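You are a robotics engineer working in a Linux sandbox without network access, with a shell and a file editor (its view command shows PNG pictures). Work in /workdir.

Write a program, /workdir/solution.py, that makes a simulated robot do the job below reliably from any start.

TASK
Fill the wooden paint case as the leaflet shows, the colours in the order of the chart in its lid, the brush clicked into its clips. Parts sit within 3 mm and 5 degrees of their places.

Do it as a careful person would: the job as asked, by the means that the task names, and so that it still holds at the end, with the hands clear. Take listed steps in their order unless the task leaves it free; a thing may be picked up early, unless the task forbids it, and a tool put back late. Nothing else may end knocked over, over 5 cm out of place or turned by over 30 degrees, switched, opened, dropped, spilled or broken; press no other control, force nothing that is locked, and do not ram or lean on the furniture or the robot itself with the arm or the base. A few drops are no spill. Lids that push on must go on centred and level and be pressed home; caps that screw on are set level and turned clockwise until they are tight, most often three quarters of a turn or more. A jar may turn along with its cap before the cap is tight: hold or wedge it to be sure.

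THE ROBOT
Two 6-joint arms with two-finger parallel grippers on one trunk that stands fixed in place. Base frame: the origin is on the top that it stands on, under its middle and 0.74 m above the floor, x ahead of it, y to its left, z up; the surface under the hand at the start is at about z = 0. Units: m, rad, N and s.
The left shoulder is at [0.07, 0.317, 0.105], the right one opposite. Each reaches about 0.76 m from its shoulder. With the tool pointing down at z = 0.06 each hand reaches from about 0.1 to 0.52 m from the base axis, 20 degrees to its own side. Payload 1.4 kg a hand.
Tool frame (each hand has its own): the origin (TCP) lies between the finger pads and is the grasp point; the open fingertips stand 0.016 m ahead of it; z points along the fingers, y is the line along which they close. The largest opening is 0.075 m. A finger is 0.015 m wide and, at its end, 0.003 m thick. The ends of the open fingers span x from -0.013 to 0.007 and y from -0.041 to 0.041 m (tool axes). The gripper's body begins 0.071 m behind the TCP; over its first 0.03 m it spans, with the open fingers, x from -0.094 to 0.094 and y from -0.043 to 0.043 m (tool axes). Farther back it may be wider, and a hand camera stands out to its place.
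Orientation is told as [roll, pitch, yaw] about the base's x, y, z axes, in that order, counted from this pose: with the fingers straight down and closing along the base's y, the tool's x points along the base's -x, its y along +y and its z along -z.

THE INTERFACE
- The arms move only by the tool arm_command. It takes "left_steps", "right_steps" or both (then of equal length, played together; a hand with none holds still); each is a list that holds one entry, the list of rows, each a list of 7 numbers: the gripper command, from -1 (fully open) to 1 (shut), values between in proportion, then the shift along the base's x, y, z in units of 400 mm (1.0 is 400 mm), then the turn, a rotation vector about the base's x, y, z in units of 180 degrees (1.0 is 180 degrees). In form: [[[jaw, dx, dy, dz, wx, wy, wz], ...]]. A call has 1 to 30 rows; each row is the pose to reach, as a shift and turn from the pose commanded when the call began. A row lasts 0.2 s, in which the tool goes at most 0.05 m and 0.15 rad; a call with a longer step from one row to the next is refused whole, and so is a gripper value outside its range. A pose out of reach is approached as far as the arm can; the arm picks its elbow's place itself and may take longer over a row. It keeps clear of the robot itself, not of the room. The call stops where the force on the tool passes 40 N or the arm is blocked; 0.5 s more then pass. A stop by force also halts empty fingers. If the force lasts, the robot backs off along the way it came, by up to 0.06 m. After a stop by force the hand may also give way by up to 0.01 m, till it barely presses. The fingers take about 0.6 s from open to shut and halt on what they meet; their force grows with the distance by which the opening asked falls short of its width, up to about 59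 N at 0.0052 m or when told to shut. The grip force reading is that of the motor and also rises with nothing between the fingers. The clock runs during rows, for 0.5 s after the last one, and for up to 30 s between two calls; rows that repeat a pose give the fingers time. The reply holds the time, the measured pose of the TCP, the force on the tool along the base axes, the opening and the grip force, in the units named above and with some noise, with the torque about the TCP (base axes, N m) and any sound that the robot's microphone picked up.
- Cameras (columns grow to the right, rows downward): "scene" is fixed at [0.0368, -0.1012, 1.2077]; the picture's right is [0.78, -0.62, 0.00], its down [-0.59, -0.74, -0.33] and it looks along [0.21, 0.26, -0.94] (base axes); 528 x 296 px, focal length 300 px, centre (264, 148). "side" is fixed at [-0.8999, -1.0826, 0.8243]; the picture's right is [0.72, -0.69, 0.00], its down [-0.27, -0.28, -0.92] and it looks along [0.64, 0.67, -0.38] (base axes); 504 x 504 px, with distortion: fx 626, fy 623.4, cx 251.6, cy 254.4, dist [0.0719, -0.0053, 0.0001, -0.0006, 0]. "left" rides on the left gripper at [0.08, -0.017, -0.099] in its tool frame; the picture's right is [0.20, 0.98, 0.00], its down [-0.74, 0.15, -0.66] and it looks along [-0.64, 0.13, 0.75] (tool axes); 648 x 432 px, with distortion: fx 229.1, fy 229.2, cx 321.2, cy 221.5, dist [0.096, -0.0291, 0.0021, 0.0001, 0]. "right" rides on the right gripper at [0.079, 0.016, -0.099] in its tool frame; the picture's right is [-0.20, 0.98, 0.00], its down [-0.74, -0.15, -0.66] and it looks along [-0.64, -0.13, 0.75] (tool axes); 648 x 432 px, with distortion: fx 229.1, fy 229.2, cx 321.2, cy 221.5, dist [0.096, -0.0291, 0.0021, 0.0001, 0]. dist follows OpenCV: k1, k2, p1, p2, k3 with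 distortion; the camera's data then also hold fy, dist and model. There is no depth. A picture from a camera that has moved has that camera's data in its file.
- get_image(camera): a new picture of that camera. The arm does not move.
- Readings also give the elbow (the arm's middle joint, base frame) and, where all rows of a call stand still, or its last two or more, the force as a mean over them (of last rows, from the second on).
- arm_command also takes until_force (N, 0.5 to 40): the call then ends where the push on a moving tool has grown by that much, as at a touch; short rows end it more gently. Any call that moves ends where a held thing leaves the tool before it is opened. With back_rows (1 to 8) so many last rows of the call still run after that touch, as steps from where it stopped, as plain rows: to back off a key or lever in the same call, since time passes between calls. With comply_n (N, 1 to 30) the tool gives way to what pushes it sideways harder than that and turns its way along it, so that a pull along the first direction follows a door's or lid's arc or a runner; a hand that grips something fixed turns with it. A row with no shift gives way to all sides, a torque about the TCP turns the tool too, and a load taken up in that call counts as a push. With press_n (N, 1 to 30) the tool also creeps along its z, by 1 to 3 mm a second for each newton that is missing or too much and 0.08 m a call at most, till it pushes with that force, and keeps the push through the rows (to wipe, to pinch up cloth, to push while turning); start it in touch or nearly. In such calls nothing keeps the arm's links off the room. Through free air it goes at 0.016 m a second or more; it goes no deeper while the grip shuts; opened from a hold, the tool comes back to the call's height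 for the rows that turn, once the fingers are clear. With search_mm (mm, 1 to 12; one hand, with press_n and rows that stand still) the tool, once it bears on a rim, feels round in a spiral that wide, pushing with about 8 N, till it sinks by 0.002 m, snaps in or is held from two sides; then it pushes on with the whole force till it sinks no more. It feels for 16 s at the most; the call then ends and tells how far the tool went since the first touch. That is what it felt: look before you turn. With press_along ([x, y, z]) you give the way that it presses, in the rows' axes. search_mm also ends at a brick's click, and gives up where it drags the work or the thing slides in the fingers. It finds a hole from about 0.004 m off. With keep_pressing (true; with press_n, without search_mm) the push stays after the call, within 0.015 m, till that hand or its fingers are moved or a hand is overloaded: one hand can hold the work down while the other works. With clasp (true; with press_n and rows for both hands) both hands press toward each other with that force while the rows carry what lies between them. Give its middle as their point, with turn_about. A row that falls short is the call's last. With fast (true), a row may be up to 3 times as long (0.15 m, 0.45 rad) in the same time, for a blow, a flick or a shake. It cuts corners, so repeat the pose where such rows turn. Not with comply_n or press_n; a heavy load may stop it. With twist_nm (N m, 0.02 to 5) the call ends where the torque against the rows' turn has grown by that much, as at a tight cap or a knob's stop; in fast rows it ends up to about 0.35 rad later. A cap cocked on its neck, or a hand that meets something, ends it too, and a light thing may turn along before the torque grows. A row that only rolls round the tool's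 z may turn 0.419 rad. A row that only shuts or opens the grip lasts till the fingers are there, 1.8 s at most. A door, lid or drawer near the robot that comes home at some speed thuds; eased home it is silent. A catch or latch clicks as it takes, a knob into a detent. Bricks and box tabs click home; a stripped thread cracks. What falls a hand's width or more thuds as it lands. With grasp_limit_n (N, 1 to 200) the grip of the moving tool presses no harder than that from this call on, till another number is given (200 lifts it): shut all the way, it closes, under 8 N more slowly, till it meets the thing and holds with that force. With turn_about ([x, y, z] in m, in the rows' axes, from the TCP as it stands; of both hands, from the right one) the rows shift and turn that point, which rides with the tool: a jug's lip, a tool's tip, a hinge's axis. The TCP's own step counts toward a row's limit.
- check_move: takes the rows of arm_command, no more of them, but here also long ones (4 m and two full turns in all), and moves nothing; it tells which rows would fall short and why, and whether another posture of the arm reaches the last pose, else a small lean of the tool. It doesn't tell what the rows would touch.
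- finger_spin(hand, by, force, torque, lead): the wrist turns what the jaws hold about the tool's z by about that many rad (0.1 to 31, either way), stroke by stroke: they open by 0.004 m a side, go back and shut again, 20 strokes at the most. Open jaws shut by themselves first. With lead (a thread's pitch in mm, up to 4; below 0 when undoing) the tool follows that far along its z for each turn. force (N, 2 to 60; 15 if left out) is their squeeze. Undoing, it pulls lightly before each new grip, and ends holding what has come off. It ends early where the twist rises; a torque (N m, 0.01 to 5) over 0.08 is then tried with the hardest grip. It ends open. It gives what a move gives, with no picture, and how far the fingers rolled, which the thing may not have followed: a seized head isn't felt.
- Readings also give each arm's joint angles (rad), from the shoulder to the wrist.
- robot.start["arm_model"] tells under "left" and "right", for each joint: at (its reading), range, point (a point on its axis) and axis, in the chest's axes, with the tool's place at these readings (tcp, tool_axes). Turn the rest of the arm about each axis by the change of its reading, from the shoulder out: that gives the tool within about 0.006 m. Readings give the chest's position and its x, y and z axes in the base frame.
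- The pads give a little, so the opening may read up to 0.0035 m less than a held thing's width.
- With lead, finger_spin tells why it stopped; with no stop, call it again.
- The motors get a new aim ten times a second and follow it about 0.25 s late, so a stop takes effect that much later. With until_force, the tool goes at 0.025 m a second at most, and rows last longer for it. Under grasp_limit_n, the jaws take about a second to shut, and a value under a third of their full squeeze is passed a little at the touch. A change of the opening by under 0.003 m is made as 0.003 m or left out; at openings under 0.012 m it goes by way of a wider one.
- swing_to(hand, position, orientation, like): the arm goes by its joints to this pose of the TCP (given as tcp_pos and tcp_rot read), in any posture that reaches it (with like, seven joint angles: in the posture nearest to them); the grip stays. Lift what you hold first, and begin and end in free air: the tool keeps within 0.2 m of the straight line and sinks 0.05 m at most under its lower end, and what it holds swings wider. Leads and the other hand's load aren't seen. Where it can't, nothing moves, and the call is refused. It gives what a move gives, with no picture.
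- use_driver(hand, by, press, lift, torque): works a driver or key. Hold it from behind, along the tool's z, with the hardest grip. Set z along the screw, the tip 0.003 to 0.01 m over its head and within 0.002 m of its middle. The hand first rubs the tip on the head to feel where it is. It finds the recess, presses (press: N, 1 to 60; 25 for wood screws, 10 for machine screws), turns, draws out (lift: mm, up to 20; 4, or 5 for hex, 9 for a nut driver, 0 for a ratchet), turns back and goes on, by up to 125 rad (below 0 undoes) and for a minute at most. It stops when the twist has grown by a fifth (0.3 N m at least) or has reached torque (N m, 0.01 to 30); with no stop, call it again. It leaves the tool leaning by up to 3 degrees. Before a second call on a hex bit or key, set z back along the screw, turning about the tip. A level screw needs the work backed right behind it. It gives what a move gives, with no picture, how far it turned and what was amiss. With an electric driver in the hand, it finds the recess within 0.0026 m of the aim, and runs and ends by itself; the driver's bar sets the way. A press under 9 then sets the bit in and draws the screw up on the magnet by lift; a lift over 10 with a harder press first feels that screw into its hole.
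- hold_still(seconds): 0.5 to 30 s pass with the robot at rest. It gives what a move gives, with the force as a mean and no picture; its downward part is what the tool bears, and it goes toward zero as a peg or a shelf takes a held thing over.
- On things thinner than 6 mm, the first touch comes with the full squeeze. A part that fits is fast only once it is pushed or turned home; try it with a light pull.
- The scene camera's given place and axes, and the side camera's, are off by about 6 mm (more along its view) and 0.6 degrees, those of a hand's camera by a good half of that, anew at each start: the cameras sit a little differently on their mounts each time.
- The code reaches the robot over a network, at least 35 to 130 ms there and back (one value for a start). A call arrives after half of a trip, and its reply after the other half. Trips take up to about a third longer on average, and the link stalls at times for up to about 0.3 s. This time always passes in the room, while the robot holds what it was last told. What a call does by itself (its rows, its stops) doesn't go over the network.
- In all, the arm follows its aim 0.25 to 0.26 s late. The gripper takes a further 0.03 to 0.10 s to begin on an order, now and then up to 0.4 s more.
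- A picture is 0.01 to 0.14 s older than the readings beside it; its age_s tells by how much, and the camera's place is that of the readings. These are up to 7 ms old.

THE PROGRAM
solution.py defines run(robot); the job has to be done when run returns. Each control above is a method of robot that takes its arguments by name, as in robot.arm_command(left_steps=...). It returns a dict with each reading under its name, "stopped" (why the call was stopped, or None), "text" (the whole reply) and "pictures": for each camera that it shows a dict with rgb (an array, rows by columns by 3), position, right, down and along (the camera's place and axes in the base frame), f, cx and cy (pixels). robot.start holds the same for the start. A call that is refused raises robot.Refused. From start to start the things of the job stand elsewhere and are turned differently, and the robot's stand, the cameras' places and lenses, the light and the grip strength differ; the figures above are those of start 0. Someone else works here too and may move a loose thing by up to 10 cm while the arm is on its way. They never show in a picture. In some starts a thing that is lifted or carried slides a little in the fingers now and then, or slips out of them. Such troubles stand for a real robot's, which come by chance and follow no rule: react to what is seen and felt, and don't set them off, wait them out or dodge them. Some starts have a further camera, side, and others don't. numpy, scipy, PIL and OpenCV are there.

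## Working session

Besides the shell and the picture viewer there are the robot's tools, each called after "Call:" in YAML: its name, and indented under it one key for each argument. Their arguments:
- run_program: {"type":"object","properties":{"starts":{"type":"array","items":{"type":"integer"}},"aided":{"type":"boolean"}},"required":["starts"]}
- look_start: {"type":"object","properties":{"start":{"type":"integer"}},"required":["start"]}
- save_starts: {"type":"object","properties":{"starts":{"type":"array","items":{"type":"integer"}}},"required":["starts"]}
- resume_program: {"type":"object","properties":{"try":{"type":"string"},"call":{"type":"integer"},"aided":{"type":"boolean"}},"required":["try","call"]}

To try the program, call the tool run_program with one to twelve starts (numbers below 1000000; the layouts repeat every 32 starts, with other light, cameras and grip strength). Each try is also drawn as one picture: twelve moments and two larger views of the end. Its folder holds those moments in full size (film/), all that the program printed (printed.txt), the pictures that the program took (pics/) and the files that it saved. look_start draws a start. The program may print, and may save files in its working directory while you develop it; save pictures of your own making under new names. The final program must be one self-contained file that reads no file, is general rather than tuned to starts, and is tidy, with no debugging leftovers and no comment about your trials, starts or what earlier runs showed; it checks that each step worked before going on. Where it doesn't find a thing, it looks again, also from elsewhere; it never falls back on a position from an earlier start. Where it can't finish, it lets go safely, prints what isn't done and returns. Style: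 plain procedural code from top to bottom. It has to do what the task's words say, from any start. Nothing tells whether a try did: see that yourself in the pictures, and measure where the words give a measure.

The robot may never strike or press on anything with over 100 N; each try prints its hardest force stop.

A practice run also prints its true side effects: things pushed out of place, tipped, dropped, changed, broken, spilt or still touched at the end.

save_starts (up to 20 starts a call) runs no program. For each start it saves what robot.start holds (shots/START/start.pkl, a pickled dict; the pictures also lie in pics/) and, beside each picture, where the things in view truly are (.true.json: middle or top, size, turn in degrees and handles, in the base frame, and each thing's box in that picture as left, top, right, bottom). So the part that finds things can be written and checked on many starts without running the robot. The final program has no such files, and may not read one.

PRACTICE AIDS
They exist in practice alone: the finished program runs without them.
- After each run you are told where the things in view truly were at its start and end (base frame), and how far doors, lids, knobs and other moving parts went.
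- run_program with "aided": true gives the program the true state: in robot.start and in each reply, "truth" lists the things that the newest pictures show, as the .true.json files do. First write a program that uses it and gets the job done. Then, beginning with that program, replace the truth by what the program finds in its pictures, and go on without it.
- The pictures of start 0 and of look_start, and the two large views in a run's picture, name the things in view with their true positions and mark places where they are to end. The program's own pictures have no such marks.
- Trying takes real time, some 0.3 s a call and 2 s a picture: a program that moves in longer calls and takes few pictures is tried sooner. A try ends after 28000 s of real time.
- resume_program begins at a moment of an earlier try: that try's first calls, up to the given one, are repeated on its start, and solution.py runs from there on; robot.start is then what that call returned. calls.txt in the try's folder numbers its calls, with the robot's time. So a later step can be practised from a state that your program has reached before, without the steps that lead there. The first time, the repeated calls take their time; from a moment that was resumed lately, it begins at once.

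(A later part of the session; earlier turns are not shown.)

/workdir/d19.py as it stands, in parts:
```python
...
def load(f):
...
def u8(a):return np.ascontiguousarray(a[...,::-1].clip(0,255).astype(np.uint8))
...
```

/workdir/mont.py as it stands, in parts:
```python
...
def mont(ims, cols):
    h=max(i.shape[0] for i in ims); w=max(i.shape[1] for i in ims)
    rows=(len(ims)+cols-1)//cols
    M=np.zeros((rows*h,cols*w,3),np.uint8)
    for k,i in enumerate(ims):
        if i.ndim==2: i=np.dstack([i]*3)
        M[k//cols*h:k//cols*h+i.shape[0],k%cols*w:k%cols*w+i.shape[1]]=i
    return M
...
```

```bash
cd /workdir; cat cal2.py; cat m4.py; cat meas.py; cat mont.py; python3 - <<'E'
import pickle,json
r=pickle.load(open('shots/3/start.pkl','rb'))
print([k for k in r])
print(r['pictures'].keys())
import glob
f=glob.glob('shots/3/pics/*.true.json')[0]
print(open(f).read()[:1500])
E
```

```text
from vis0 import *
import sys
obs,names,tr,V=pickle.load(open(sys.argv[1]+'/obs.pkl','rb'))
P0=np.array([list(tr[n]['centre'][:2])+[np.radians(tr[n]['yaw'])] for n in names]);N=len(names)
K=np.array([o[0] for o in obs]);J=np.array([o[1] for o in obs]);SG=np.array([o[2] for o in obs]);X=np.array([o[3] for o in obs])
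HS=list(SIDE);H=np.array([HS.index(v[0]) for v in V])
Q=np.array([ik(h,Tr) for h,Tc,Tr,Tm,r in V]);E=np.array([inv(Tr)@Tc for h,Tc,Tr,Tm,r in V]);QC=np.array([ik(h,Tm) for h,Tc,Tr,Tm,r in V])
def grav(h,q):
    def U(q):
        R=Rz(q[0])@Ry(q[1]);p1=R@[0,0,.264];R=R@Ry(q[2]-np.pi/2);p2=p1+R@[.245,0,.06];T=fk(h,q)
        return 9.81*(1.3*p1[2]/2+.9*(p1[2]+p2[2])/2+.4*p2[2]+.9*app(T,[-.044,0,-.11])[2])
    return -np.array([(U(q+1e-5*e)-U(q))/1e-5 for e in np.eye(6)])
G=np.array([grav(V[k][0],Q[k]) for k in range(len(V))]);DIR=np.sign(QC-np.roll(QC,1,0))
def RV(v):return Rot.from_rotvec(v).as_matrix()
def A(a,i):v=np.zeros((len(a),3));v[:,i]=a;return RV(v)
def mv(R,v):return np.einsum('nij,nj->ni',R,np.broadcast_to(v,(len(R),3)))
sig=dict(o=[.03]*6,c=[.004]*3+[.006]*3,g=[.01]*6,d=[.01]*6,s=[.01]*6,k=[.02]*6,b=[.01]*3+[.02]*2,l=[.003]*6,m=[.02]*6,n=[.02]*6,f=[.02]*3,e=[.5]*6,p=[.05]*len(V)*3)
def fit(mode,w):
    sg=np.concatenate([np.tile(sig[m],2) for m in mode]+[np.tile([.0003,.0003,.005],N),[.002,.002,.001]])
    def un(x):
        x=x*sg;d={};i=0
        for m in mode:n=2*len(sig[m]);d[m]=x[i:i+n].reshape(2,-1);i+=n
        return d,x[i:-3].reshape(N,3),x[-3:]
    def res(x):
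        d,dP,sz=un(x);g=lambda m:d[m][H] if m in d else np.zeros((len(H),len(sig[m])))
        q=Q+g('o')+g('g')*G+g('d')*DIR+g('s')*np.tanh(G/.05)+g('k')*(Q-[0,.3,1.5,1.2,0,0])+g('m')*np.sin(Q)+g('n')*np.cos(Q)+g('e')*(QC-Q)
        b=g('b');l=g('l');R=RV(np.c_[b[:,3:],0*H]);p=np.c_[.06+0*H,.3-.6*H,0*H]+b[:,:3]
        R=R@A(q[:,0],2);p=p+mv(R,[.02,0,.105]+l[:,:1]*[1,0,0]);R=R@A(q[:,1],1);p=p+mv(R,[0,0,.264]+l[:,1:2]*[0,0,1])
        R=R@A(q[:,2]-np.pi/2,1);p=p+mv(R,[.245,0,.06]+l[:,2:3]*[1,0,0]+l[:,3:4]*[0,1,0]);R=R@A(q[:,3]-np.pi/2,1);p=p+mv(R,[0,0,-.074]+l[:,4:5]*[0,0,1]+l[:,5:6]*[1,0,0])
        R=R@A(-q[:,4],0)@A(-q[:,5],2);p=p+mv(R,[-.044,0,-.1663]);R=R@R0
        c=g('c');p=p+mv(R,E[:,:3,3]+c[:,:3]);R=R@E[:,:3,:3]@RV(c[:,3:])
        if 'p' in d:z=d['p'].reshape(-1,6);p=p+z[:,:3];R=R@RV(z[:,3:])
        P=P0+dP;loc=SG*(np.array([.01,.016])+sz[:2]);c,sn=np.cos(P[J,2])[:,None],np.sin(P[J,2])[:,None]
        W=np.stack([P[J,0,None]+c*loc[...,0]-sn*loc[...,1],P[J,1,None]+sn*loc[...,0]+c*loc[...,1],np.full(loc.shape[:2],.016+sz[2])],-1)
        Y=np.einsum('nji,nkj->nki',R[K],W-p[K,None]);y=Y[...,:2]/Y[...,2:];f=g('f')[K][:,None]
        return (y*(1+f[...,:1])+f[...,1:]-X[...,:2])*229
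    x=np.zeros(len(sg))
    for it in range(9):
        e=res(x);Jm=np.array([(res(x+1e-4*v)-e).ravel()/1e-4 for v in np.eye(len(x))]).T
        m=np.sqrt((e**2).mean((1,2)));s=max(.2,2*np.median(m));ww=np.repeat(1/(1+(m/s)**2)**2,8)/.3**2
        Hs=Jm.T@(Jm*ww[:,None])+np.eye(len(x));x-=np.linalg.solve(Hs,Jm.T@(ww*e.ravel())+x)
    e=res(x);m=np.sqrt((e**2).mean((1,2)));d,dP,sz=un(x)
    print(mode,'med',np.median(m).round(3),'p80',np.percentile(m,80).round(3),'size',sz*1e3,'dP',dP.std(0))
    pickle.dump(d,open(sys.argv[1]+'/par.pkl','wb'))
    if w:
      for k in d:
        if k!='p':print('    ',k,(d[k]*np.where(np.array(sig[k])<.005,1e3,57.3)).round(2).tolist())
for mode in sys.argv[2:]:fit(mode.strip('+'),mode[-1]=='+')
from meas import *
Vs=[]
for s in range(32):
    d=pickle.load(open(f'shots/{s}/start.pkl','rb'))
    for h in SIDE:
        v=View(d['pictures'][h]);v.E=inv(read_pose(d,h))@v.T;v.h_=h;v.width=d[h+'_grip_width'];Vs.append(v)
for h in SIDE:
    E=np.array([v.E for v in Vs if v.h_==h]);print(h,E.mean(0).round(5).tolist(),E.std(0).max())
print(set((tuple(v.f),tuple(v.c),tuple(v.dist)) for v in Vs).__len__(), [(v.f,v.c,v.dist) for v in Vs[:6:2]])
def fing(p,w=.075):
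    A,K,U=p[0:3],p[3:6],p[6:9];out=[]
    for s in(-1,1):
        f=lambda P:np.array([P[0],s*(w/2+P[1]),P[2]])
        out+=[seg(f(A),f(K),[0,s,0],-1,step=12,trim=.003),seg(f(K),f(U),[0,s,0],-1,step=14,trim=.003),seg(f([p[9],0,p[10]]),f([p[11],0,p[12]]),[0,-s,0],-1,step=14),
              seg(f([p[13],.0004,p[14]]),f([p[13],.0012,p[14]]),[0,0,1],-1,step=3,trim=0)]
    return np.vstack(out)
p=np.array([6,2,15, 9,6.5,-10, 13,17,-38, -8,10,-28,-14, 5,16])/1e3
X=np.zeros((len(Vs),6));sg=np.array([.003]*3+[.004]*3)
Tof=lambda v,x:inv(pose(v.E[:3,:3]@rv(x[3:]*sg[3:]),v.E[:3,3]+x[:3]*sg[:3]))
for k,v in enumerate(Vs):
    M=fing(p);best=None
    g=np.stack(np.meshgrid(*[np.arange(-2.5,2.6,.5)]*3),-1).reshape(-1,3);T=Tof(v,np.zeros(6))
    f=lambda e:samp(np.minimum(v.rgb.max(2),110),pix(v,app(T,M[None,:,:3]+e*M[None,:,6:9]-g[:,None]*.003)))
    sc=(f(.0012)-f(-.0012)).clip(-30,30).sum(1)-20*(g**2).sum(1);X[k,:3]=g[sc.argmax()]
p0=p.copy()
for r in(5,4,3,3,2,2,2):
    M=fing(p);A=np.eye(15)/.004**2;b=A@(p-p0);keep=[];es=[]
    for k,v in enumerate(Vs):
        g,u,n,_=hits(v,Tof(v,X[k]),M,r);res=lambda p,x:((pix(v,app(Tof(v,x),fing(p)[g,:3]))-u[g])*n[g]).sum(1)
        e=res(p,X[k]);Jx=np.array([(res(p,X[k]+1e-4*d)-e)/1e-4 for d in np.eye(6)]).T;Jp=np.array([(res(p+1e-6*d,X[k])-e)/1e-6 for d in np.eye(15)]).T
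        w=1/(1+(e/(r*.25))**2)**2/.4**2;Hx=np.linalg.inv(Jx.T@(Jx*w[:,None])+np.eye(6));C=Jp.T@(Jx*w[:,None]);bx=Jx.T@(w*e)+X[k]
        A=A+Jp.T@(Jp*w[:,None])-C@Hx@C.T;b=b+Jp.T@(w*e)-C@Hx@bx;keep.append((Hx,C,bx));es.append(np.median(np.abs(e)))
    dp=-np.linalg.solve(A,b);p+=dp
    for k,(Hx,C,bx) in enumerate(keep):X[k]-=Hx@(bx+C.T@dp)
print((p*1e3).round(2).tolist(),np.round(np.sort(es)[[0,32,-5,-1]],2),(X*sg*1e3).std(0),(X*sg*1e3).mean(0),'s19',X[38:40]*sg*1e3)
ims=[draw(Vs[k],Tof(Vs[k],X[k]),fing(p),2,(150,150,480,310)) for k in(0,1,38)]
V=load('runs/006_start19/log.pkl')+load('runs/005_start19/log.pkl')
def leaf(p):
    hw,L,a=p[0],p[1],p[2]*10;d=np.array([np.sin(a),0,np.cos(a)]);o=np.array([0,0,p[3]]);y=np.array([0,hw,0])
    return np.vstack([seg(o-y,o+y,-d,0,step=40),seg(o-y+L*d,o+y+L*d,d,0,step=40),seg(o+y,o+y+L*d,[0,1,0],0,step=30),seg(o-y,o-y+L*d,[0,-1,0],0,step=30)])
W=[v for v in V if v.hand=='left' and v.tag in('brush','case','dip')]+[v for v in V if v.hand=='left' and v.tag=='cal'][::2]
B=[v for v in V if v.tag=='brush'];a,b=onz(B[0],[[208,151],[570,226]],0.002);print(a,b)
M,T=measure(W,leaf,[np.linalg.norm(b-a)/2,.3,.052,.002],[.003,.03,.01,.002],pose(Rz(np.arctan2((b-a)[1],(b-a)[0])-np.pi/2),[*(a+b)[:2]/2,0]),reaches=(10,8,6,4,3,2),sv=.0003)
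k=np.argsort([-((np.abs(pix(v,app(v.To,M[40:80,:3]))-[324,140])<[320,140]).all(1)).sum() for v in W])[:3]
cv2.imwrite('v/a.png',mont(ims+[draw(W[i],W[i].To,M,1,(0,0,648,320)) for i in k],3))
from d19 import *
from scipy.optimize import least_squares
def measure(Vs,model,p0,sp,T0,reaches=(6,4,3,2,2),sv=.001,sT=(.01,.01,.1)):
    p0=np.array(p0,float);n=len(p0);x=np.zeros(n+3+6*len(Vs))
    sg=np.r_[sp,sT,np.tile([sv]*3+[sv*3]*3,len(Vs))]
    def poses(x):
        y=x*sg;T=T0@pose(Rz(y[n+2]),[y[n],y[n+1],0])
        return model(p0+y[:n]),T,[inv(v.T@pose(rv(e[3:]),e[:3]))@T for v,e in zip(Vs,y[n+3:].reshape(-1,6))]
    for r in reaches:
        M,T,Ts=poses(x);Hh=[hits(v,t,M,r) for v,t in zip(Vs,Ts)]
        def res(x):
            M,T,Ts=poses(x);return np.concatenate([((pix(v,app(t,M[g,:3]))-u[g])*nn[g]).sum(1) for v,t,(g,u,nn,b) in zip(Vs,Ts,Hh)])
        for it in range(2):
            e=res(x);J=np.array([(res(x+1e-4*d)-e)/1e-4 for d in np.eye(len(x))]).T;w=1/(1+(e/(r*.25))**2)**2/.5**2
            x-=np.linalg.solve(J.T@(J*w[:,None])+np.eye(len(x)),J.T@(w*e)+x)
    M,T,Ts=poses(x);print('med',np.median(np.abs(res(x))),len(e),'p',((p0+x[:n]*sg[:n])*1e3).round(2),'T',T[:3,3],np.degrees(np.arctan2(T[1,0],T[0,0])))
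    for v,t in zip(Vs,Ts):v.To=t
    return M,T
def draw(v,T,M,k=2,box=(0,0,648,260)):
    im=big(v,*box,k)
    P=app(T,M[:,:3])
    for u in (pix(v,P[P[:,2]>.01])-box[:2]+.5)*k-.5:
        if np.abs(u).max()<3000:cv2.circle(im,tuple(np.int32(u*16)),12,(0,255,0),-1,cv2.LINE_AA,4)
    return im
def plane(v,To,o,ax,ay,rx,ry,k=5,grid=10):
    x,y=np.meshgrid(np.arange(rx[0],rx[1],1/k),np.arange(ry[1],ry[0],-1/k));P=(np.array(o)+x[...,None]*np.array(ax)+y[...,None]*np.array(ay))/1e3
    im=u8(samp(v.rgb,pix(v,app(To,P))))
    for a in range(int(np.ceil(rx[0]/grid))*grid,rx[1],grid):
        for b in range(int(np.ceil(ry[0]/grid))*grid,ry[1],grid):cv2.circle(im,(int((a-rx[0])*k),int((ry[1]-b)*k)),1,(0,255,255),-1)
        cv2.putText(im,str(a),(int((a-rx[0])*k)-6,10),0,.33,(0,0,255))
    for b in range(int(np.ceil(ry[0]/grid))*grid,ry[1],grid):cv2.putText(im,str(b),(0,int((ry[1]-b)*k)+3),0,.33,(0,0,255))
    return im
import sys, cv2, numpy as np
def mont(ims, cols):
    h=max(i.shape[0] for i in ims); w=max(i.shape[1] for i in ims)
    rows=(len(ims)+cols-1)//cols
    M=np.zeros((rows*h,cols*w,3),np.uint8)
    for k,i in enumerate(ims):
        if i.ndim==2: i=np.dstack([i]*3)
        M[k//cols*h:k//cols*h+i.shape[0],k%cols*w:k%cols*w+i.shape[1]]=i
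    return M
if __name__=='__main__':
    out=sys.argv[1]; cols=int(sys.argv[2]); sc=float(sys.argv[3])
    ims=[]
    for f in sys.argv[4:]:
        i=cv2.imread(f); i=cv2.resize(i,None,fx=sc,fy=sc,interpolation=cv2.INTER_CUBIC if sc>1 else cv2.INTER_AREA)
        cv2.putText(i,f[-28:],(3,12),0,0.4,(0,255,255),1); ims.append(i)
    cv2.imwrite(out,mont(ims,cols))
['stopped', 'text', 'clock', 'left_tcp_pos', 'left_tcp_rot', 'left_contact_force', 'left_ft_torque', 'left_grip_width', 'left_grip_force', 'left_joint angles', 'left_elbow', 'right_tcp_pos', 'right_tcp_rot', 'right_contact_force', 'right_ft_torque', 'right_grip_width', 'right_grip_force', 'right_joint angles', 'right_elbow', 'chest position', 'chest axes', 'pictures', 'arm_model']
dict_keys(['scene', 'right', 'left', 'side'])
{"time_s": 0.0, "things": [{"name": "wooden paint case", "centre": [0.338, 0.022, 0.013], "size": [0.296, 0.152, 0.026], "yaw": -95.0, "tilt": 0, "foot_top_z": [0.0, 0.026], "box": [232, 246, 296, 294]}, {"name": "white pan insert", "centre": [0.602, -0.072, 0.016], "size": [0.219, 0.139, 0.031], "yaw": 39.0, "tilt": 0, "foot_top_z": [0.0, 0.031], "box": [324, 272, 431, 311]}, {"name": "yellow paint pan", "centre": [0.295, 0.511, 0.008], "size": [0.024, 0.036, 0.016], "yaw": 68.0, "tilt": 0, "foot_top_z": [0.0, 0.016], "box": [274, 223, 285, 229]}, {"name": "orange paint pan", "centre": [0.128, -0.15, 0.008], "size": [0.024, 0.036, 0.016], "yaw": 93.0, "tilt": 0, "foot_top_z": [0.0, 0.016], "box": [172, 283, 189, 293]}, {"name": "red paint pan", "centre": [0.445, -0.166, 0.008], "size": [0.024, 0.036, 0.016], "yaw": -180.0, "tilt": 0, "foot_top_z": [0.0, 0.016], "box": [304, 293, 316, 305]}, {"name": "pink paint pan", "centre": [0.285, 0.363, 0.008], "size": [0.024, 0.036, 0.016], "yaw": 80.0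, "tilt": 0, "foot_top_z": [0.0, 0.016], "box": [265, 233, 278, 239]}, {"name": "purple paint pan", "centre": [0.406, -0.33, 0.008], "size": [0.024, 0.036, 0.016], "yaw": -178.0, "tilt": 0, "foot_top_z": [0.0, 0.016], "box": [279, 321, 292, 336]}, {"name": "blue paint pan", "centre": [0.271, 0.45, 0.008], "size": [0.024, 0.036, 0.016], "yaw": -136.0, "tilt": 0, "foot_top_z": [0.0, 0.016], "box": [265, 226, 276, 233]}, {"name": "teal paint pan", "centre": [0.479, 0.125, 0.008], "size": [0.
```

```bash
cd /workdir; mkdir -p v; rm -f v/a.png; python3 mont.py v/a.png 4 0.9 $(for i in 0 1 2 3 4 5 6 7 8 9 10 11 12 13 14 15; do ls shots/$i/pics/*scene.png; done)
```

```text
(no output)
```

View /workdir/v/a.png

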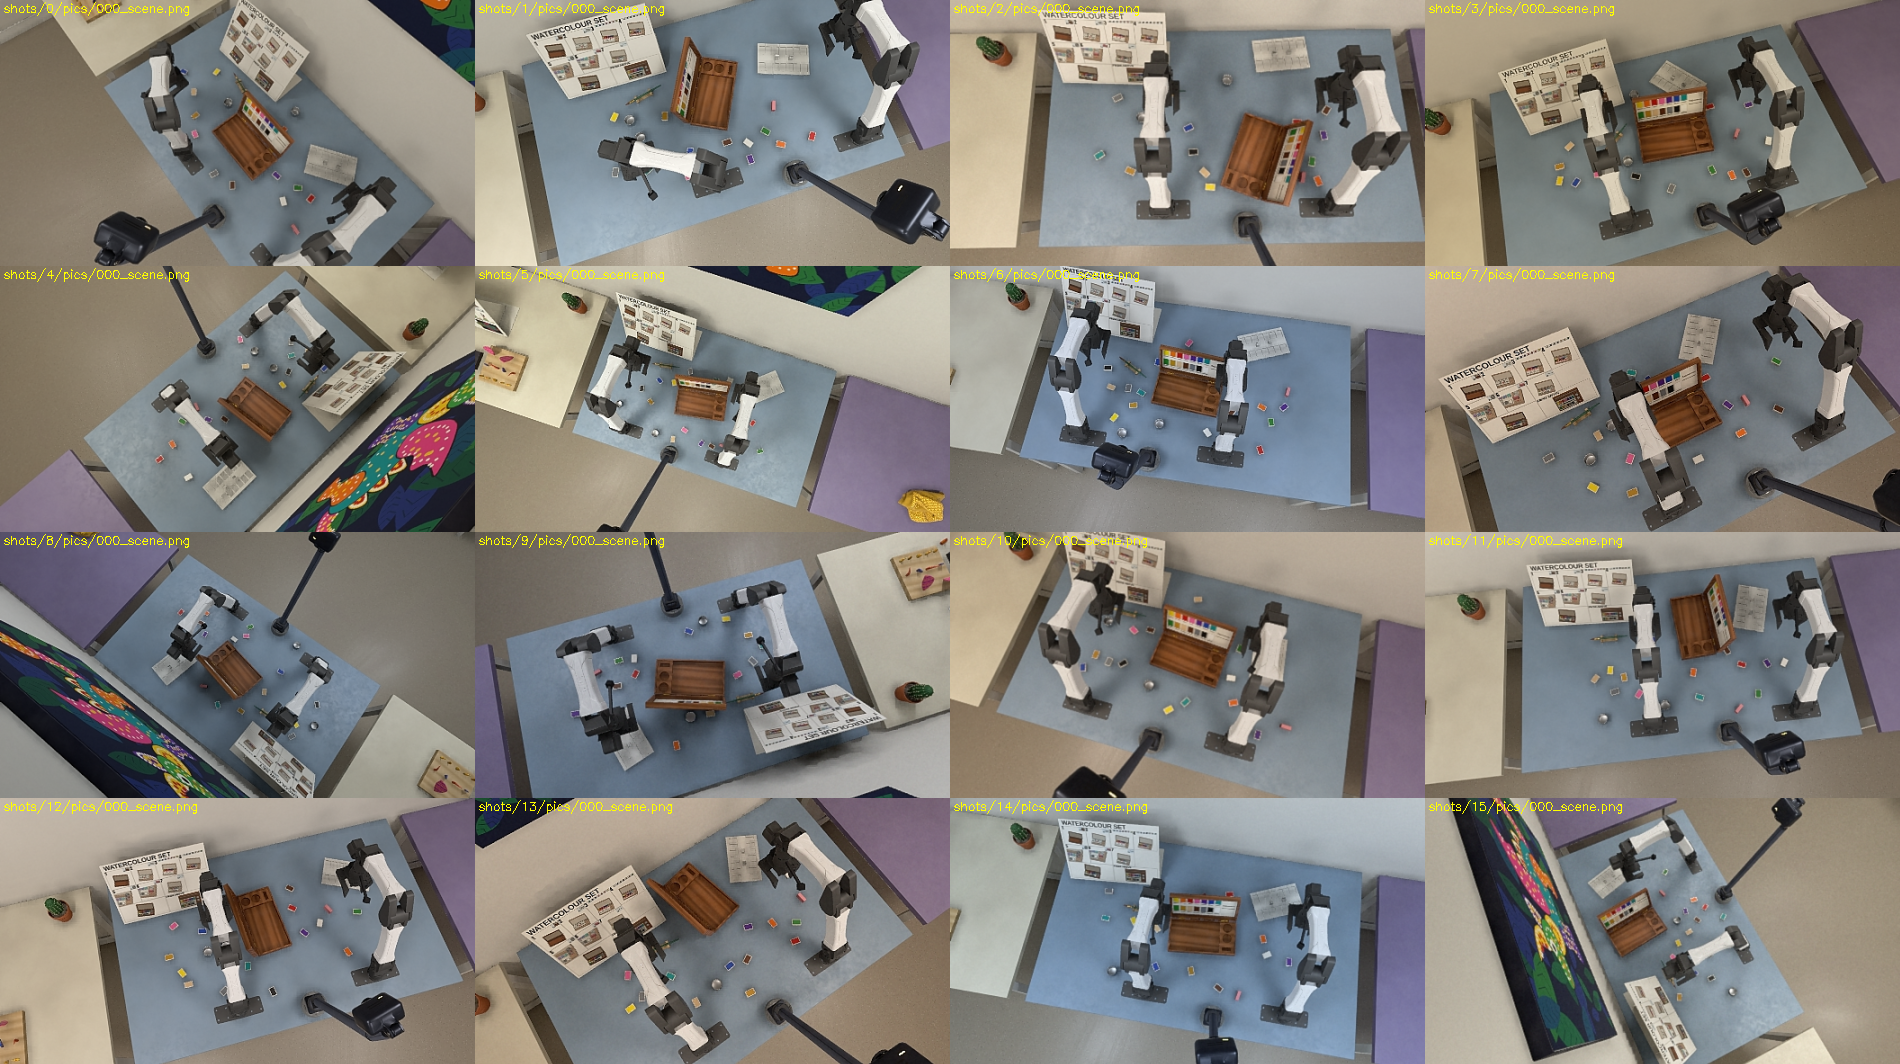

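```bash
cd /workdir; rm -f v/a.png; python3 - <<'E'
from d19 import *
V=load('runs/005_start19/log.pkl');W=load('runs/006_start19/log.pkl')
print([(i,v.tag) for i,v in enumerate(W)])
ims=[u8(V[i].rgb) for i in (1,7,40,47)]+[u8([v for v in W if v.tag==t][1].rgb) for t in('dip','era')]
cv2.imwrite('v/a.png',mont(ims,3))
E
```

```text
[(0, 'ins'), (1, 'ins'), (2, 'ins'), (3, 'ins'), (4, 'ins'), (5, 'ins'), (6, 'ins'), (7, 'ins'), (8, 'era'), (9, 'era'), (10, 'era'), (11, 'case'), (12, 'case'), (13, 'case'), (14, 'case'), (15, 'case'), (16, 'brush'), (17, 'brush'), (18, 'brush'), (19, 'brush'), (20, 'case'), (21, 'case'), (22, 'case'), (23, 'dip'), (24, 'dip'), (25, 'jaw'), (26, 'jaw'), (27, 'jaw'), (28, 'jaw'), (29, 'jaw'), (30, 'jaw')]
```

View /workdir/v/a.png

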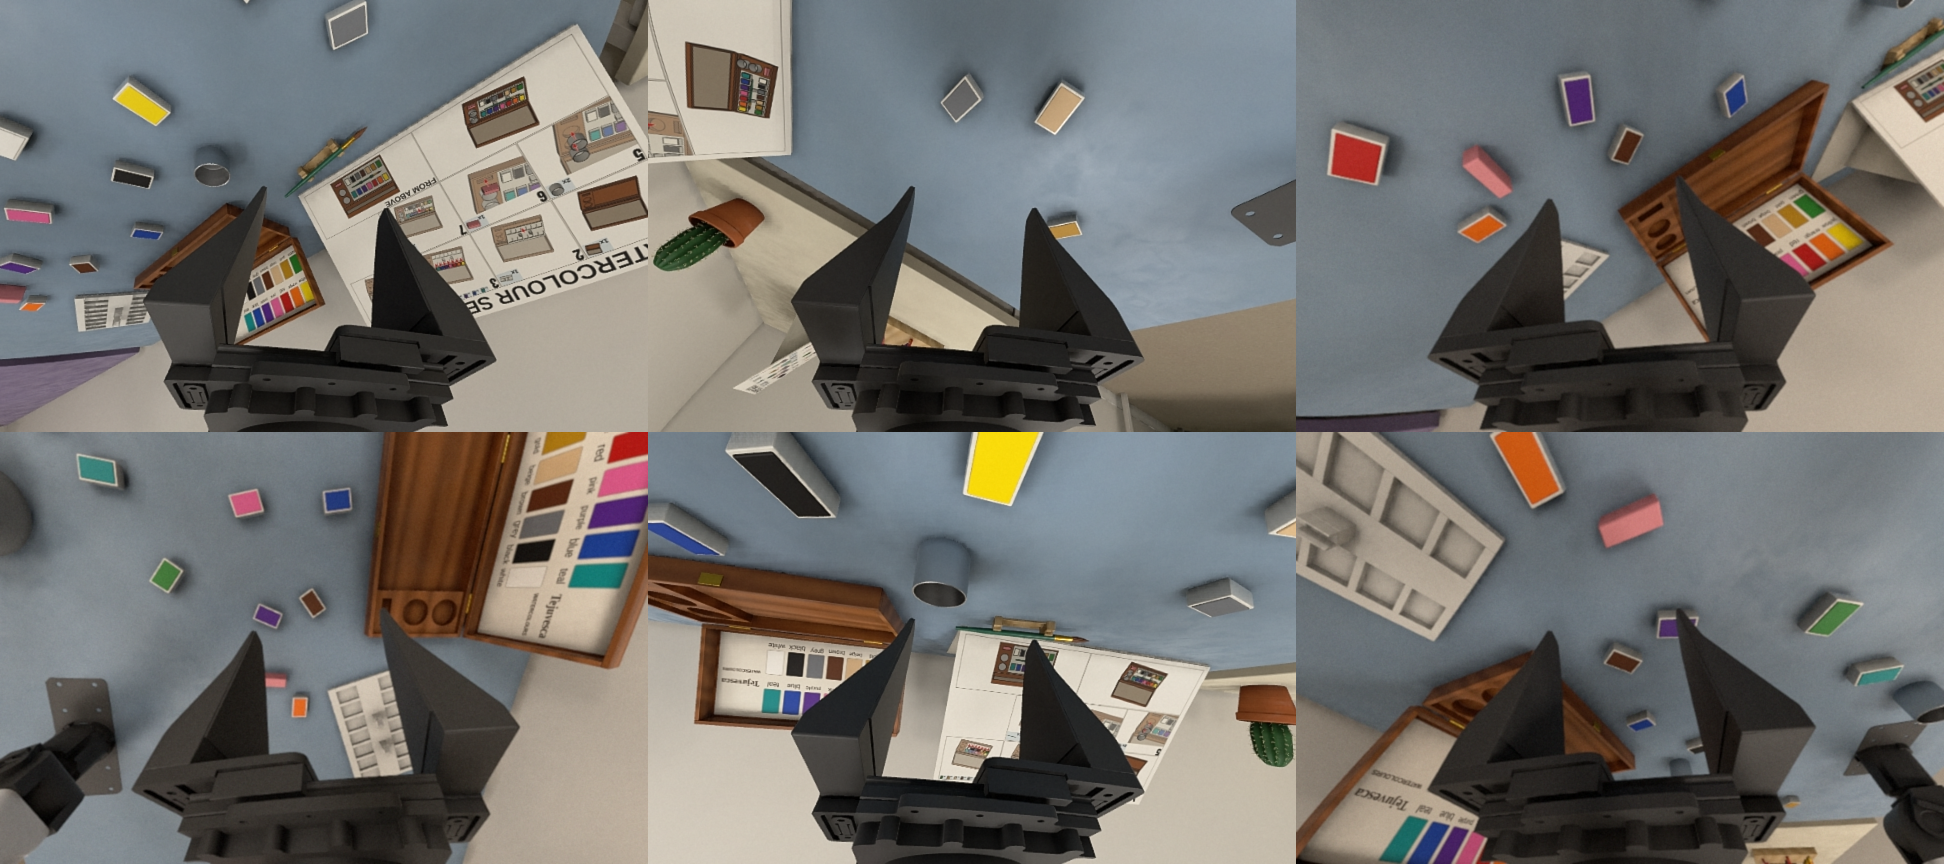

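```bash
mkdir -p /workdir/src; cd /workdir; cat > src/a_geom.py <<'E'
"""Fill the paint case: insert, pans in the chart's order, dippers, eraser, brush.

The arms read their own pose only roughly, so the program first looks over the table
with both hand cameras and calibrates the arms on what it sees. Each part is then
picked up, lined up over its place by sight, lowered, let go and checked.
Lengths are in metres, except in the tables marked as millimetres.
"""
from types import SimpleNamespace as Bag

import cv2
import numpy as np
from scipy.optimize import linear_sum_assignment
from scipy.spatial.transform import Rotation

MM = 1e-3
DEG = np.pi / 180
RANDOM = np.random.default_rng(0)


# ---------------------------------------------------------------- poses (4 x 4, also in stacks)

def motion(d):
    """Pose from a shift and a rotation vector."""
    d = np.asarray(d, float)
    T = np.zeros(d.shape[:-1] + (4, 4))
    T[..., :3, :3] = Rotation.from_rotvec(d[..., 3:].reshape(-1, 3)).as_matrix().reshape(d.shape[:-1] + (3, 3))
    T[..., :3, 3] = d[..., :3]
    T[..., 3, 3] = 1
    return T


def twist(T):
    """Shift and rotation vector of a pose."""
    turn = Rotation.from_matrix(T[..., :3, :3].reshape(-1, 3, 3)).as_rotvec()
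    return np.concatenate([T[..., :3, 3], turn.reshape(T.shape[:-2] + (3,))], -1)


def shift(x, y, z):
    T = np.zeros(np.broadcast(x, y, z).shape + (4, 4)) + np.eye(4)
    T[..., 0, 3], T[..., 1, 3], T[..., 2, 3] = x, y, z
    return T


def spin(axis, angle):
    T = np.zeros(np.shape(angle) + (4, 4)) + np.eye(4)
    i, j = (axis + 1) % 3, (axis + 2) % 3
    T[..., i, i] = T[..., j, j] = np.cos(angle)
    T[..., j, i] = np.sin(angle)
    T[..., i, j] = -T[..., j, i]
    return T


def flat(x, y, yaw, z=0.):
    return shift(x, y, z) @ spin(2, yaw)


def heading(T):
    return np.arctan2(T[..., 1, 0], T[..., 0, 0])


def inv(T):
    return np.linalg.inv(T)


def apply(T, points):
    return np.asarray(points, float) @ np.swapaxes(T[..., :3, :3], -1, -2) + T[..., None, :3, 3]


def norm(v):
    return np.linalg.norm(v, axis=-1)


def grid(*axes):
    return np.stack(np.meshgrid(*axes, indexing='ij'), -1).reshape(-1, len(axes))


# ---------------------------------------------------------------- the arms

DOWN = spin(1, np.pi)
FLANGE = shift(-.044, 0, -.1663) @ DOWN
JOINTS = [(shift(0, 0, .105), 2, 1), (shift(.02, 0, 0), 1, 1), (shift(0, 0, .264) @ spin(1, -np.pi / 2), 1, 1),
          (shift(.245, 0, .06) @ spin(1, -np.pi / 2), 1, 1), (shift(0, 0, -.074), 0, -1), (np.eye(4), 2, -1)]
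LOWER = np.array([-2.5, -1.45, .5, -1.5, -1.3, -2.03])
UPPER = np.array([2.5, 2., 3., 1.52, 1.3, 2.03])
MASSES = [(1, [0, 0, .132], 1.3), (2, [.1225, 0, .03], .9), (3, [0, 0, 0], .4), (5, [0, 0, -.056], .9)]
FULL_OPEN = .075


def links(base, q):
    """Frames of the six links and of the tool."""
    frames = [base]
    for k, (offset, axis, sign) in enumerate(JOINTS):
        frames.append(frames[-1] @ offset @ spin(axis, sign * q[..., k]))
    return frames[1:] + [frames[-1] @ FLANGE]


def joints_for(base, tool):
    """Joint angles that give a tool pose; out of reach, the elbow comes out past its limit."""
    wrist = inv(base @ JOINTS[0][0]) @ tool @ inv(FLANGE)
    yaw = np.arctan2(wrist[..., 1, 3], wrist[..., 0, 3])
    M = spin(2, -yaw) @ wrist
    pitch = np.arctan2(M[..., 0, 2], M[..., 2, 2])
    x, z = M[..., 0, 3] + .074 * np.sin(pitch) - .02, M[..., 2, 3] + .074 * np.cos(pitch)
    upper, fore = .264, np.hypot(.245, .06)
    bend = np.arccos(np.clip((x * x + z * z - upper ** 2 - fore ** 2) / (2 * upper * fore), -1, 1))
    shoulder = np.arctan2(x, z) - np.arctan2(fore * np.sin(bend), upper + fore * np.cos(bend))
    elbow = bend + np.arctan2(.06, .245)
    return np.stack([yaw, shoulder, elbow, pitch + np.pi - shoulder - elbow,
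                     np.arcsin(np.clip(M[..., 1, 2], -1, 1)), -np.arctan2(M[..., 1, 0], M[..., 1, 1])], -1)


def gravity(q):
    """Torque of the arm's own weight about each joint."""
    frames = links(np.eye(4), q)
    torque = np.zeros(q.shape)
    for link, centre, mass in MASSES:
        c = apply(frames[link], [centre])[..., 0, :]
        for k in range(link + 1):
            _, axis, sign = JOINTS[k]
            torque[..., k] -= 9.81 * mass * sign * np.cross(frames[k][..., :3, axis], c - frames[k][..., :3, 3])[..., 2]
    return torque


# An arm's calibration: joint offsets, joint flex, joint play, place of the base, place of the camera.
CALIBRATION_SPREAD = np.r_[[.03] * 6, [.006] * 6, [.002] * 6, [.001] * 3, .02, .02, 1e-4, [.004] * 3, [.005] * 3]


def joint_errors(cal, torque, way):
    """By how much the joints truly stand off their readings; way is the base joint's last direction."""
    side = np.tanh(torque / .05)
    side[..., 0] = way
    return cal[..., :6] + cal[..., 6:12] * torque + cal[..., 12:18] * side


def true_base(arm):
    return arm.base @ motion(arm.cal[18:24])


def true_tool(arm, q):
    return links(true_base(arm), q + joint_errors(arm.cal, gravity(q), arm.way))[-1]


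def readings_for(arm, tool):
    """Joint readings at which the tool truly has this pose."""
    q = joints_for(true_base(arm), tool)
    return q - joint_errors(arm.cal, gravity(q - arm.cal[:6]), arm.way)

E
cat > src/b_shapes.py <<'E'

# ---------------------------------------------------------------- shapes for keeping clear (mm)

def block(x, y, z, rounding=0, pose=np.eye(4)):
    """A box given by its three ranges, with its upright edges rounded."""
    span = np.array([x, y, z]) * MM
    return pose @ shift(*span.mean(1)), np.ptp(span, axis=1) / 2, rounding * MM


LID = shift(0, 76 * MM, 28 * MM) @ spin(0, -15 * DEG)
SHEET = spin(1, 30 * DEG)
BLOCKS = {
    'case': [block((-148, 148), (-76, -70), (0, 26)), block((-148, 148), (70, 78), (0, 28)),
             block((-148, -142), (-76, 76), (0, 26)), block((142, 148), (-76, 76), (0, 26)),
             block((78, 148), (-76, 76), (0, 20)), block((-148, 148), (-76, 76), (0, 8)),
             block((-148, 148), (0, 24), (0, 153), pose=LID)],
    'insert': [block((-109.4, 109.4), (-69.4, 69.4), (0, 10)),
               block((-38, -22), (-7.5, 7.5), (10, 31)), block((22, 38), (-7.5, 7.5), (10, 31))],
    'pan': [block((-12, 12), (-18, 18), (0, 16))],
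    'dipper': [block((-20, 20), (-20, 20), (0, 34), 20)],
    'eraser': [block((-20, 20), (-7, 7), (0, 26))],
    'brush': [block((-85, 85), (-4, 4), (-4, 4))],
    'rest': [block((-38, 38), (-15, 15), (0, 6)), block((-37, -26), (-15, 15), (0, 16)),
             block((26, 37), (-15, 15), (0, 16))],
    'leaflet': [block((-3, 60), (-215, 215), (0, 340), pose=SHEET), block((50, 200), (-215, 215), (0, 90)),
                block((100, 200), (-215, 215), (0, 180))],
    'stand': [block((-55, 55), (-55, 55), (0, 60), 55), block((-35, 35), (-35, 35), (0, 900), 35),
              block((15, 105), (195, 405), (0, 12)), block((15, 105), (-405, -195), (0, 12)),
              block((15, 105), (255, 345), (0, 150), 45), block((15, 105), (-345, -255), (0, 150), 45)],
}

FINGER = np.array([[x, y, -h, .3 + .06 * (h + 16)]
                   for h in (-16, -12, -8, -4, 0, 6, 12, 20, 29, 38, 46, 52)
                   for x in np.linspace(np.interp(h, [-16, 0, 20, 37, 46, 52], [-5, -17, -32, -47, -62, -90]),
                                        np.interp(h, [-16, 20, 55], [7, 9, 18]), 4)
                   for y in (0, np.interp(h, [-16, 12, 38, 50], [2.6, 7, 17, 22]))]) * MM
PALM = np.array([[x, y, -75, 21] for x in (-80, -57, -35, -12, 10) for y in (-32, 0, 32)]
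                + [[-82, y, -98, 21] for y in (-32, 0, 32)] + [[-44, 0, -h, 37] for h in (105, 135, 165, 195)]
                + [[x, 0, -118, 22] for x in (0, 25, 50)]) * MM
LINK_BALLS = {1: np.array([[0, 0, z, 55] for z in (110, 160, 210, 264)]) * MM,
              2: np.array([[x, 0, 60, 52] for x in (40, 90, 140, 190, 245)]) * MM,
              3: np.array([[0, 0, -74, 45], [62, 0, -74, 48], [55, 0, -25, 42]]) * MM}


def finger_points(width):
    return np.vstack([(FINGER + [0, width / 2, 0, 0]) * [1, s, 1, 1] for s in (-1, 1)])


def surface_points(kind):
    points = []
    for pose, half, rounding in BLOCKS[kind]:
        p = grid(*[np.linspace(-h, h, 2 + int(h / .011)) for h in half])
        if rounding:
            p[:, :2] *= np.minimum(1, rounding / (norm(p[:, :2]) + 1e-9))[:, None]
        points.append(apply(pose, p))
    return np.vstack(points)


def placed(kind, pose):
    return [(pose @ T, half, rounding) for T, half, rounding in BLOCKS[kind]]


def distances(balls, blocks, horizon=.03):
    """Least distance of each set of balls (x, y, z, radius) from the blocks, up to a horizon."""
    every = balls.reshape(-1, 4)
    x, y, z, radius = np.ascontiguousarray(every.T)
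    least = np.full(len(every), horizon)
    for pose, half, rounding in blocks:
        extent = np.abs(pose[:3, :3]) @ half + horizon
        near = np.flatnonzero(np.abs(x - pose[0, 3]) - radius < extent[0])
        near = near[(np.abs(y[near] - pose[1, 3]) - radius[near] < extent[1])
                    & (z[near] - pose[2, 3] - radius[near] < extent[2])]
        d = np.abs((every[near, :3] - pose[:3, 3]) @ pose[:3, :3]) - half + [rounding, rounding, 0]
        side = np.hypot(np.maximum(d[:, 0], 0), np.maximum(d[:, 1], 0)) + np.minimum(d[:, :2].max(1), 0) - rounding
        gap = np.hypot(np.maximum(side, 0), np.maximum(d[:, 2], 0)) + np.minimum(np.maximum(side, d[:, 2]), 0)
        least[near] = np.minimum(least[near], gap - radius[near])
    return least.reshape(balls.shape[:-1]).min(-1)


def arm_balls(arm, q, width, load=None):
    """Balls that cover the links, the hand, and the fingers with the points of their load."""
    frames = links(true_base(arm), q + joint_errors(arm.cal, gravity(q), arm.way))

    def carried(frame, balls):
        centres = apply(frame, balls[..., :3])
        return np.concatenate([centres, np.broadcast_to(balls[..., 3:], centres.shape[:-1] + (1,))], -1)

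    hand = np.vstack([PALM, np.array([88, -17 * arm.side, -108, 31]) * MM])
    tips = finger_points(width)
    if load is not None:
        tips = np.vstack([tips, np.c_[load, np.zeros(len(load))]])
    return (np.concatenate([carried(frames[k], b) for k, b in LINK_BALLS.items()], -2),
            carried(frames[-1], hand), carried(frames[-1], tips))


def clearance(arm, q, width, blocks, load=None, floor=0.):
    """Room that is left at each posture; negative if it collides or passes a joint limit."""
    room = np.full(q.shape[:-1], -1.)
    valid = ((q >= LOWER) & (q <= UPPER)).all(-1)
    if valid.any():
        body, hand, tips = arm_balls(arm, q[valid], width, load)
        balls = np.concatenate([body, hand, tips], -2)
        upper_arm, outer = body[:, :4, None], np.concatenate([hand, tips[:, ::5]], -2)[:, None]
        own = norm(upper_arm[..., :3] - outer[..., :3]) - upper_arm[..., 3] - outer[..., 3] + .012
        room[valid] = np.minimum.reduce([distances(balls, blocks), (balls[..., 2] - balls[..., 3]).min(-1) - floor,
                                         own.min((1, 2))])
    return room

E
cat > src/c_grips.py <<'E'

# ---------------------------------------------------------------- ways to hold the parts

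TIP = np.array([[7, 0, 16], [-5, 0, 16], [-17, 0, 0]]) * MM
LEANS = np.array([0, 8, -8, 16, -16, 24, -24, 32, -32, 40, -40, 48, -48]) * DEG


def grips_at(x, lowest, width, yaws, cost=0., squeeze=25):
    """Grips round the point x on a part's axis, leaning about the closing line (mm)."""
    grips = []
    for yaw, lean in grid(np.array(yaws) * DEG, LEANS):
        T = spin(2, yaw) @ spin(1, lean) @ DOWN
        pad = apply(T, [[0, 0, 12 * MM]])[0]
        pose = shift(x * MM - pad[0], -pad[1], lowest * MM - apply(T, TIP)[:, 2].min()) @ T
        grips.append(Bag(pose=pose, width=width * MM, cost=cost + (lean / (30 * DEG)) ** 2, squeeze=squeeze))
    return grips


GRIPS = {
    'pan': grips_at(0, 8, 36, (0, 180)) + grips_at(0, 8.5, 24, (90, 270), 1.),
    'insert': [g for x in (-30, 30) for g in grips_at(x, 14, 15, (0, 180)) + grips_at(x, 14, 16, (90, 270))],
    'dipper': grips_at(0, 19, 40, range(0, 360, 15)),
    'eraser': grips_at(0, 15.5, 14, (0, 180)) + grips_at(0, 15.5, 40, (90, 270), .3),
    'brush': grips_at(0, -7, 8, (0, 180)),
}
E
cat src/a_geom.py src/b_shapes.py src/c_grips.py > lib.py
cat > f1.py <<'E'
from lib import *
import json,glob,time
def truth(s):
    d={}
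    for f in glob.glob(f'shots/{s}/pics/*.true.json'):
        for t in json.load(open(f))['things']: d[t['name']]=t
    return d
arms=[Bag(name=n,side=s,base=shift(.06,.3*s,0),cal=np.zeros(30),way=0) for n,s in(('left',1),('right',-1))]
COL='yellow orange red pink purple blue teal green gold beige brown grey black white'.split()
def feas(arm,kind,T,blocks,extra,low):
    G=GRIPS[kind];out=np.full(len(G),-1.)
    for w in set(g.width for g in G):
        i=[k for k,g in enumerate(G) if g.width==w];P=T@np.array([G[k].pose for k in i])
        q=readings_for(arm,shift(0,0,np.array([0,.012,low,.05]))[:,None]@P);q[-1]=np.clip(q[-1],LOWER+.03,UPPER-.03)
        c=clearance(arm,q,w+extra,blocks).min(0);m=np.minimum(q-LOWER,UPPER-q).min((0,2));out[i]=np.where(m>.029,c,-1)
    return out
if __name__=='__main__':
  t0=time.time()
  for s in range(32):
    tr=truth(s);P={n:flat(*t['centre'][:2],t['yaw']*DEG) for n,t in tr.items()};C=P['wooden paint case']
    th={c:('pan',P[c+' paint pan']) for c in COL if c+' paint pan' in P};th={'ins':('insert',P['white pan insert']),**th}
    goal={'ins':C@shift(-.032,0,.008)}
    for k,c in enumerate(COL):goal[c]=C@shift(-.122+.03*(k%7),.038 if k<7 else -.038,.0123)
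    out=[]
    for n in list(th):
        kind,T=th[n];bl=BLOCKS['stand']+placed('case',C)+[b for m,(k,t) in th.items() if m!=n for b in placed(k,t)]
        cost=np.array([g.cost for g in GRIPS[kind]]);best=9;bp=9;bq=9;lab=''
        for a in arms:
            pk=np.array([feas(a,kind,T@spin(2,r),bl,.010,.02)>.0005 for r in(0,np.pi)]).any(0);pl=feas(a,kind,goal[n],bl,.003,.022)>0
            bp=min(bp,np.where(pk,cost,9).min());bq=min(bq,np.where(pl,cost,9).min());best=min(best,np.where(pk&pl,cost,9).min())
        out.append(f'{best:.1f}' if best<9 else f'[{bp:.1f},{bq:.1f}]');th[n]=(kind,goal[n])
    ex=[]
    th['d1']=('dipper',C@shift(.11,.046,.008));th['d2']=('dipper',C@shift(.11,-.002,.008));th['e']=('eraser',C@shift(.11,-.05,.008));th['b']=('brush',C@shift(-.032,0,.0345))
    for n in('d1','d2','e','b'):
        kind,T=th[n];bl=BLOCKS['stand']+placed('case',C)+[b for m,(k,t) in th.items() if m!=n and not(n=='d1' and m=='d2') for b in placed(k,t)]
        cost=np.array([g.cost for g in GRIPS[kind]]);ex.append('/'.join('%.1f'%np.where(feas(a,kind,T,bl,.004,.022)>0,cost,9).min() for a in arms))
    print(s,C[:2,3].round(2),int(heading(C)/DEG),' '.join(out).replace('0.0','0').replace('9.0','X'),'|',' '.join(ex).replace('0.0','0').replace('9.0','X'))
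  print(time.time()-t0)
E
python3 f1.py
```

```text
0 [0.3  0.17] -89 1.1 0.1 1.8 [1.1,1.1] 1.1 0.3 0.3 1.1 0 0 0 0 [X,0] 0.1 | 0.1/0 0/0 0/0 0/1.1
1 [0.41 0.2 ] -26 1.1 0.3 0.1 0.1 [1.1,0] 0.1 0 0 0 [1.3,0] 0.3 0 0 0 0 | 0.6/X 0.1/2.6 0.1/2.1 0/X
2 [ 0.26 -0.03] 159 [1.8,0] 0 0.6 [1.6,0] 0 0.1 0.1 0.1 0.6 0 0 0 0.1 0 0 | 0.6/0 0/0 0/0 0/0
3 [0.34 0.02] -95 1.8 0.3 [0,0.6] [2.8,0.3] 0.3 0.1 0.1 [X,0.1] 0 0 0 [1.1,0] 0 0 0 | 0.3/0 0/0 0/0 0/0.1
4 [ 0.4  -0.01] -171 [0.6,0.1] 1.1 0.6 0.3 [1.0,0.1] 0.6 0.3 0.3 [0,0.6] 0.3 0.1 [X,0.1] 0 0 0 | 0.6/0 0/0 0/0 0.3/0.3
5 [ 0.33 -0.08] -80 0.1 [X,0] 0 0.3 0.3 0.3 0.6 0 0 [2.1,0] 0.3 [X,0] 0.3 [2.1,0] | 1.8/0.1 1.1/0 1.1/0 0.1/0
6 [ 0.32 -0.12] -95 0.6 0.3 0 0.1 1.1 0.3 [1.8,0.3] 1.1 0 0 0 0 0.1 0.3 0.3 | 1.8/0 1.1/0 1.1/0 0.1/0
7 [0.32 0.15] -90 1.8 0.1 0.6 [2.8,1.8] [0,1.1] 1.1 [X,0.3] [1.1,0.3] 1.8 0 0 0.6 0.1 [X,0] 0 | 0.1/0 0/0 0/0 0/1.1
8 [ 0.35 -0.06] -101 0.1 0.3 0.1 0 0 0.1 0.1 [X,0.1] 0.1 [1.6,0] 0 0 0 0.1 0 | 1.8/0 0.6/0 0.6/0 0/0
9 [ 0.34 -0.01] -108 0 0.3 [X,0.3] 0.1 1.8 0 0 0.3 1.3 0 [X,0] 0 0 0 0 | 0.3/0 0/0 0/0 0/0
10 [ 0.36 -0.05] -95 0 0.3 [0,0.3] 0.1 0.1 [1.3,0.1] 0.6 0.3 1.8 0 [X,0] 0 0 0.1 0.1 | 1.1/0 0.6/0 0.6/0 0/0
11 [0.49 0.08] -176 1.8 [0,X] [0,X] 1.1 [0,0.6] 1.1 0.3 0.1 1.1 1.1 0.6 [X,0.3] 0.1 0.1 [0,0] | 0.6/0.6 0/0.1 0/1.1 0.6/X
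12 [0.41 0.09] 4 0.3 0 0.6 0.3 0.1 0 0 [X,0] 0 0 0 [0.3,0] [2.1,0] 0.6 1.1 | 0.6/X 0.3/1.8 0.6/1.4 0/0.6
13 [ 0.56 -0.02] 13 0.6 0.3 0.3 [0,0.6] 1.1 1.8 1.8 [0,X] 0.1 0.1 1.1 0.6 [0,1.1] [0,1.8] 1.8 | X/X X/X X/X 1.8/1.1
14 [0.34 0.1 ] -84 0.6 0.3 1.8 [X,0.3] [X,0.3] 0.6 [1.1,0.1] 0.1 [X,0] 0 0.3 0.3 0.3 [1.1,0] 0 | 0.3/0 0/0 0/0 0/0.6
15 [ 0.54 -0.01] -173 1.1 [0,X] [0,X] 1.8 [0,1.1] 0.6 1.8 1.1 [0,X] [0,X] 1.8 [0,1.8] [0,1.1] 0.6 [X,0.3] | 0.6/0 0.1/0 0.1/0.3 X/X
16 [ 0.36 -0.13] -86 0.1 0.1 0 0.3 0.6 [0,1.1] 1.1 1.8 0 [X,0] 0 [X,0] 0.3 0.6 0 | X/0.1 1.8/0 1.8/0 0.3/0
17 [0.32 0.23] -26 0.6 [0.3,0] 0 0 [1.0,0] [X,0] 0 0.1 2.1 0 0 0.3 0.3 [1.1,0] [2.1,0] | 0.1/2.6 0/1.8 0/1.4 0/X
18 [ 0.3  -0.13] -86 0.6 [X,0] 1.1 0.1 0.3 [0,0.3] 0.6 1.1 0.3 0.1 0 0 0 0.3 0 | 1.8/0.1 1.8/0 1.1/0 0.1/0
19 [0.53 0.04] -87 1.8 0.6 [0,0.6] [0,X] [0,X] [0,X] [0,X] [0,X] 0 0 0 0.1 0.6 1.1 0.1 | 2.6/1.1 1.8/0.6 1.8/0 0.3/X
20 [ 0.35 -0.19] -77 0.3 0.1 0.1 [0,0.6] [0,1.1] [0,1.8] 1.8 [0.1,X] 0 0.1 0.3 0 [X,0] 0 0 | X/0.6 X/0 X/0 0.6/0
21 [ 0.45 -0.09] -179 0 1.1 [X,0.6] 0.3 0.6 [1.3,0] 0 0 [X,1.1] 0.6 [0,0.6] 0.3 [0,0.1] 0.3 0 | 0.6/0 0/0 0/0 X/0.1
22 [0.32 0.05] -90 0.3 0.3 [0.1,0.6] 1.1 [X,0.3] [0.3,0.1] 0.1 0.1 0.6 0 0 0 0.1 0 0.1 | 0.3/0 0/0 0/0 0/0.1
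23 [ 0.34 -0.22] -87 1.1 0.3 0.1 [0,1.1] [X,1.8] [0.1,1.8] [0.1,X] [0,X] 0 0 0 0 1.1 0.1 | X/0.3 X/0 X/0 1.1/0
24 [0.43 0.26] -63 0.1 0.3 0.6 [0,X] [X,X] 0.3 [X,0.3] [X,0.3] 0.3 [X,0] [1.3,0] 0 [X,0] [X,0] 0 | 0.3/X 0/1.8 0/1.4 0/X
25 [0.27 0.06] -88 0 0.3 0.6 1.1 0.1 0 1.1 0.3 0 0.1 [X,0] 1.1 0 0.3 | 0.3/0 0/0 0/0 0/0.1
26 [0.49 0.25] -155 1.1 1.1 [0,0.6] 0.3 0.3 [1.0,0.1] 0.3 0 0.6 [0.1,0.3] 0.1 0.1 0 0 0 | 0.6/1.8 0/2.6 0/X 0.1/X
27 [0.54 0.2 ] -10 [1.1,0] 0 0 0.6 0.1 [1.0,0.3] [0,0.6] 1.1 0 0 [0.3,0] 0.1 [0,0.3] 0.6 1.1 | 1.8/X 1.8/X 1.8/X 0.1/X
28 [0.32 0.  ] -93 0 0.3 0.3 1.1 0.1 0 [0.1,0.1] [0.1,0.1] 1.6 1.1 [1.3,0] 0 0 0 0 | 0.6/0 0/0 0.1/0 0/0
29 [0.22 0.1 ] 81 0.6 0.3 0 0.1 0 0 1.1 [X,0] 0 1.1 [X,0] 0 [1.3,0] [X,0] [1.3,0] | 0.1/0.6 0/0.6 0/1.1 0.1/0
30 [0.51 0.17] -35 2.6 0 [0,0] 0 0.1 0.3 0.3 0.6 0 0 0 0 0.1 0.3 0.6 | 1.8/X 1.1/X 1.1/2.9 0/X
31 [ 0.36 -0.06] -97 0 0.3 0.3 0.1 0.3 0.1 [X,0.1] 1.1 0.1 0 0 [X,0] 0 0.1 0 | 1.8/0 0.6/0 0.6/0 0/0
36.98614454269409
```

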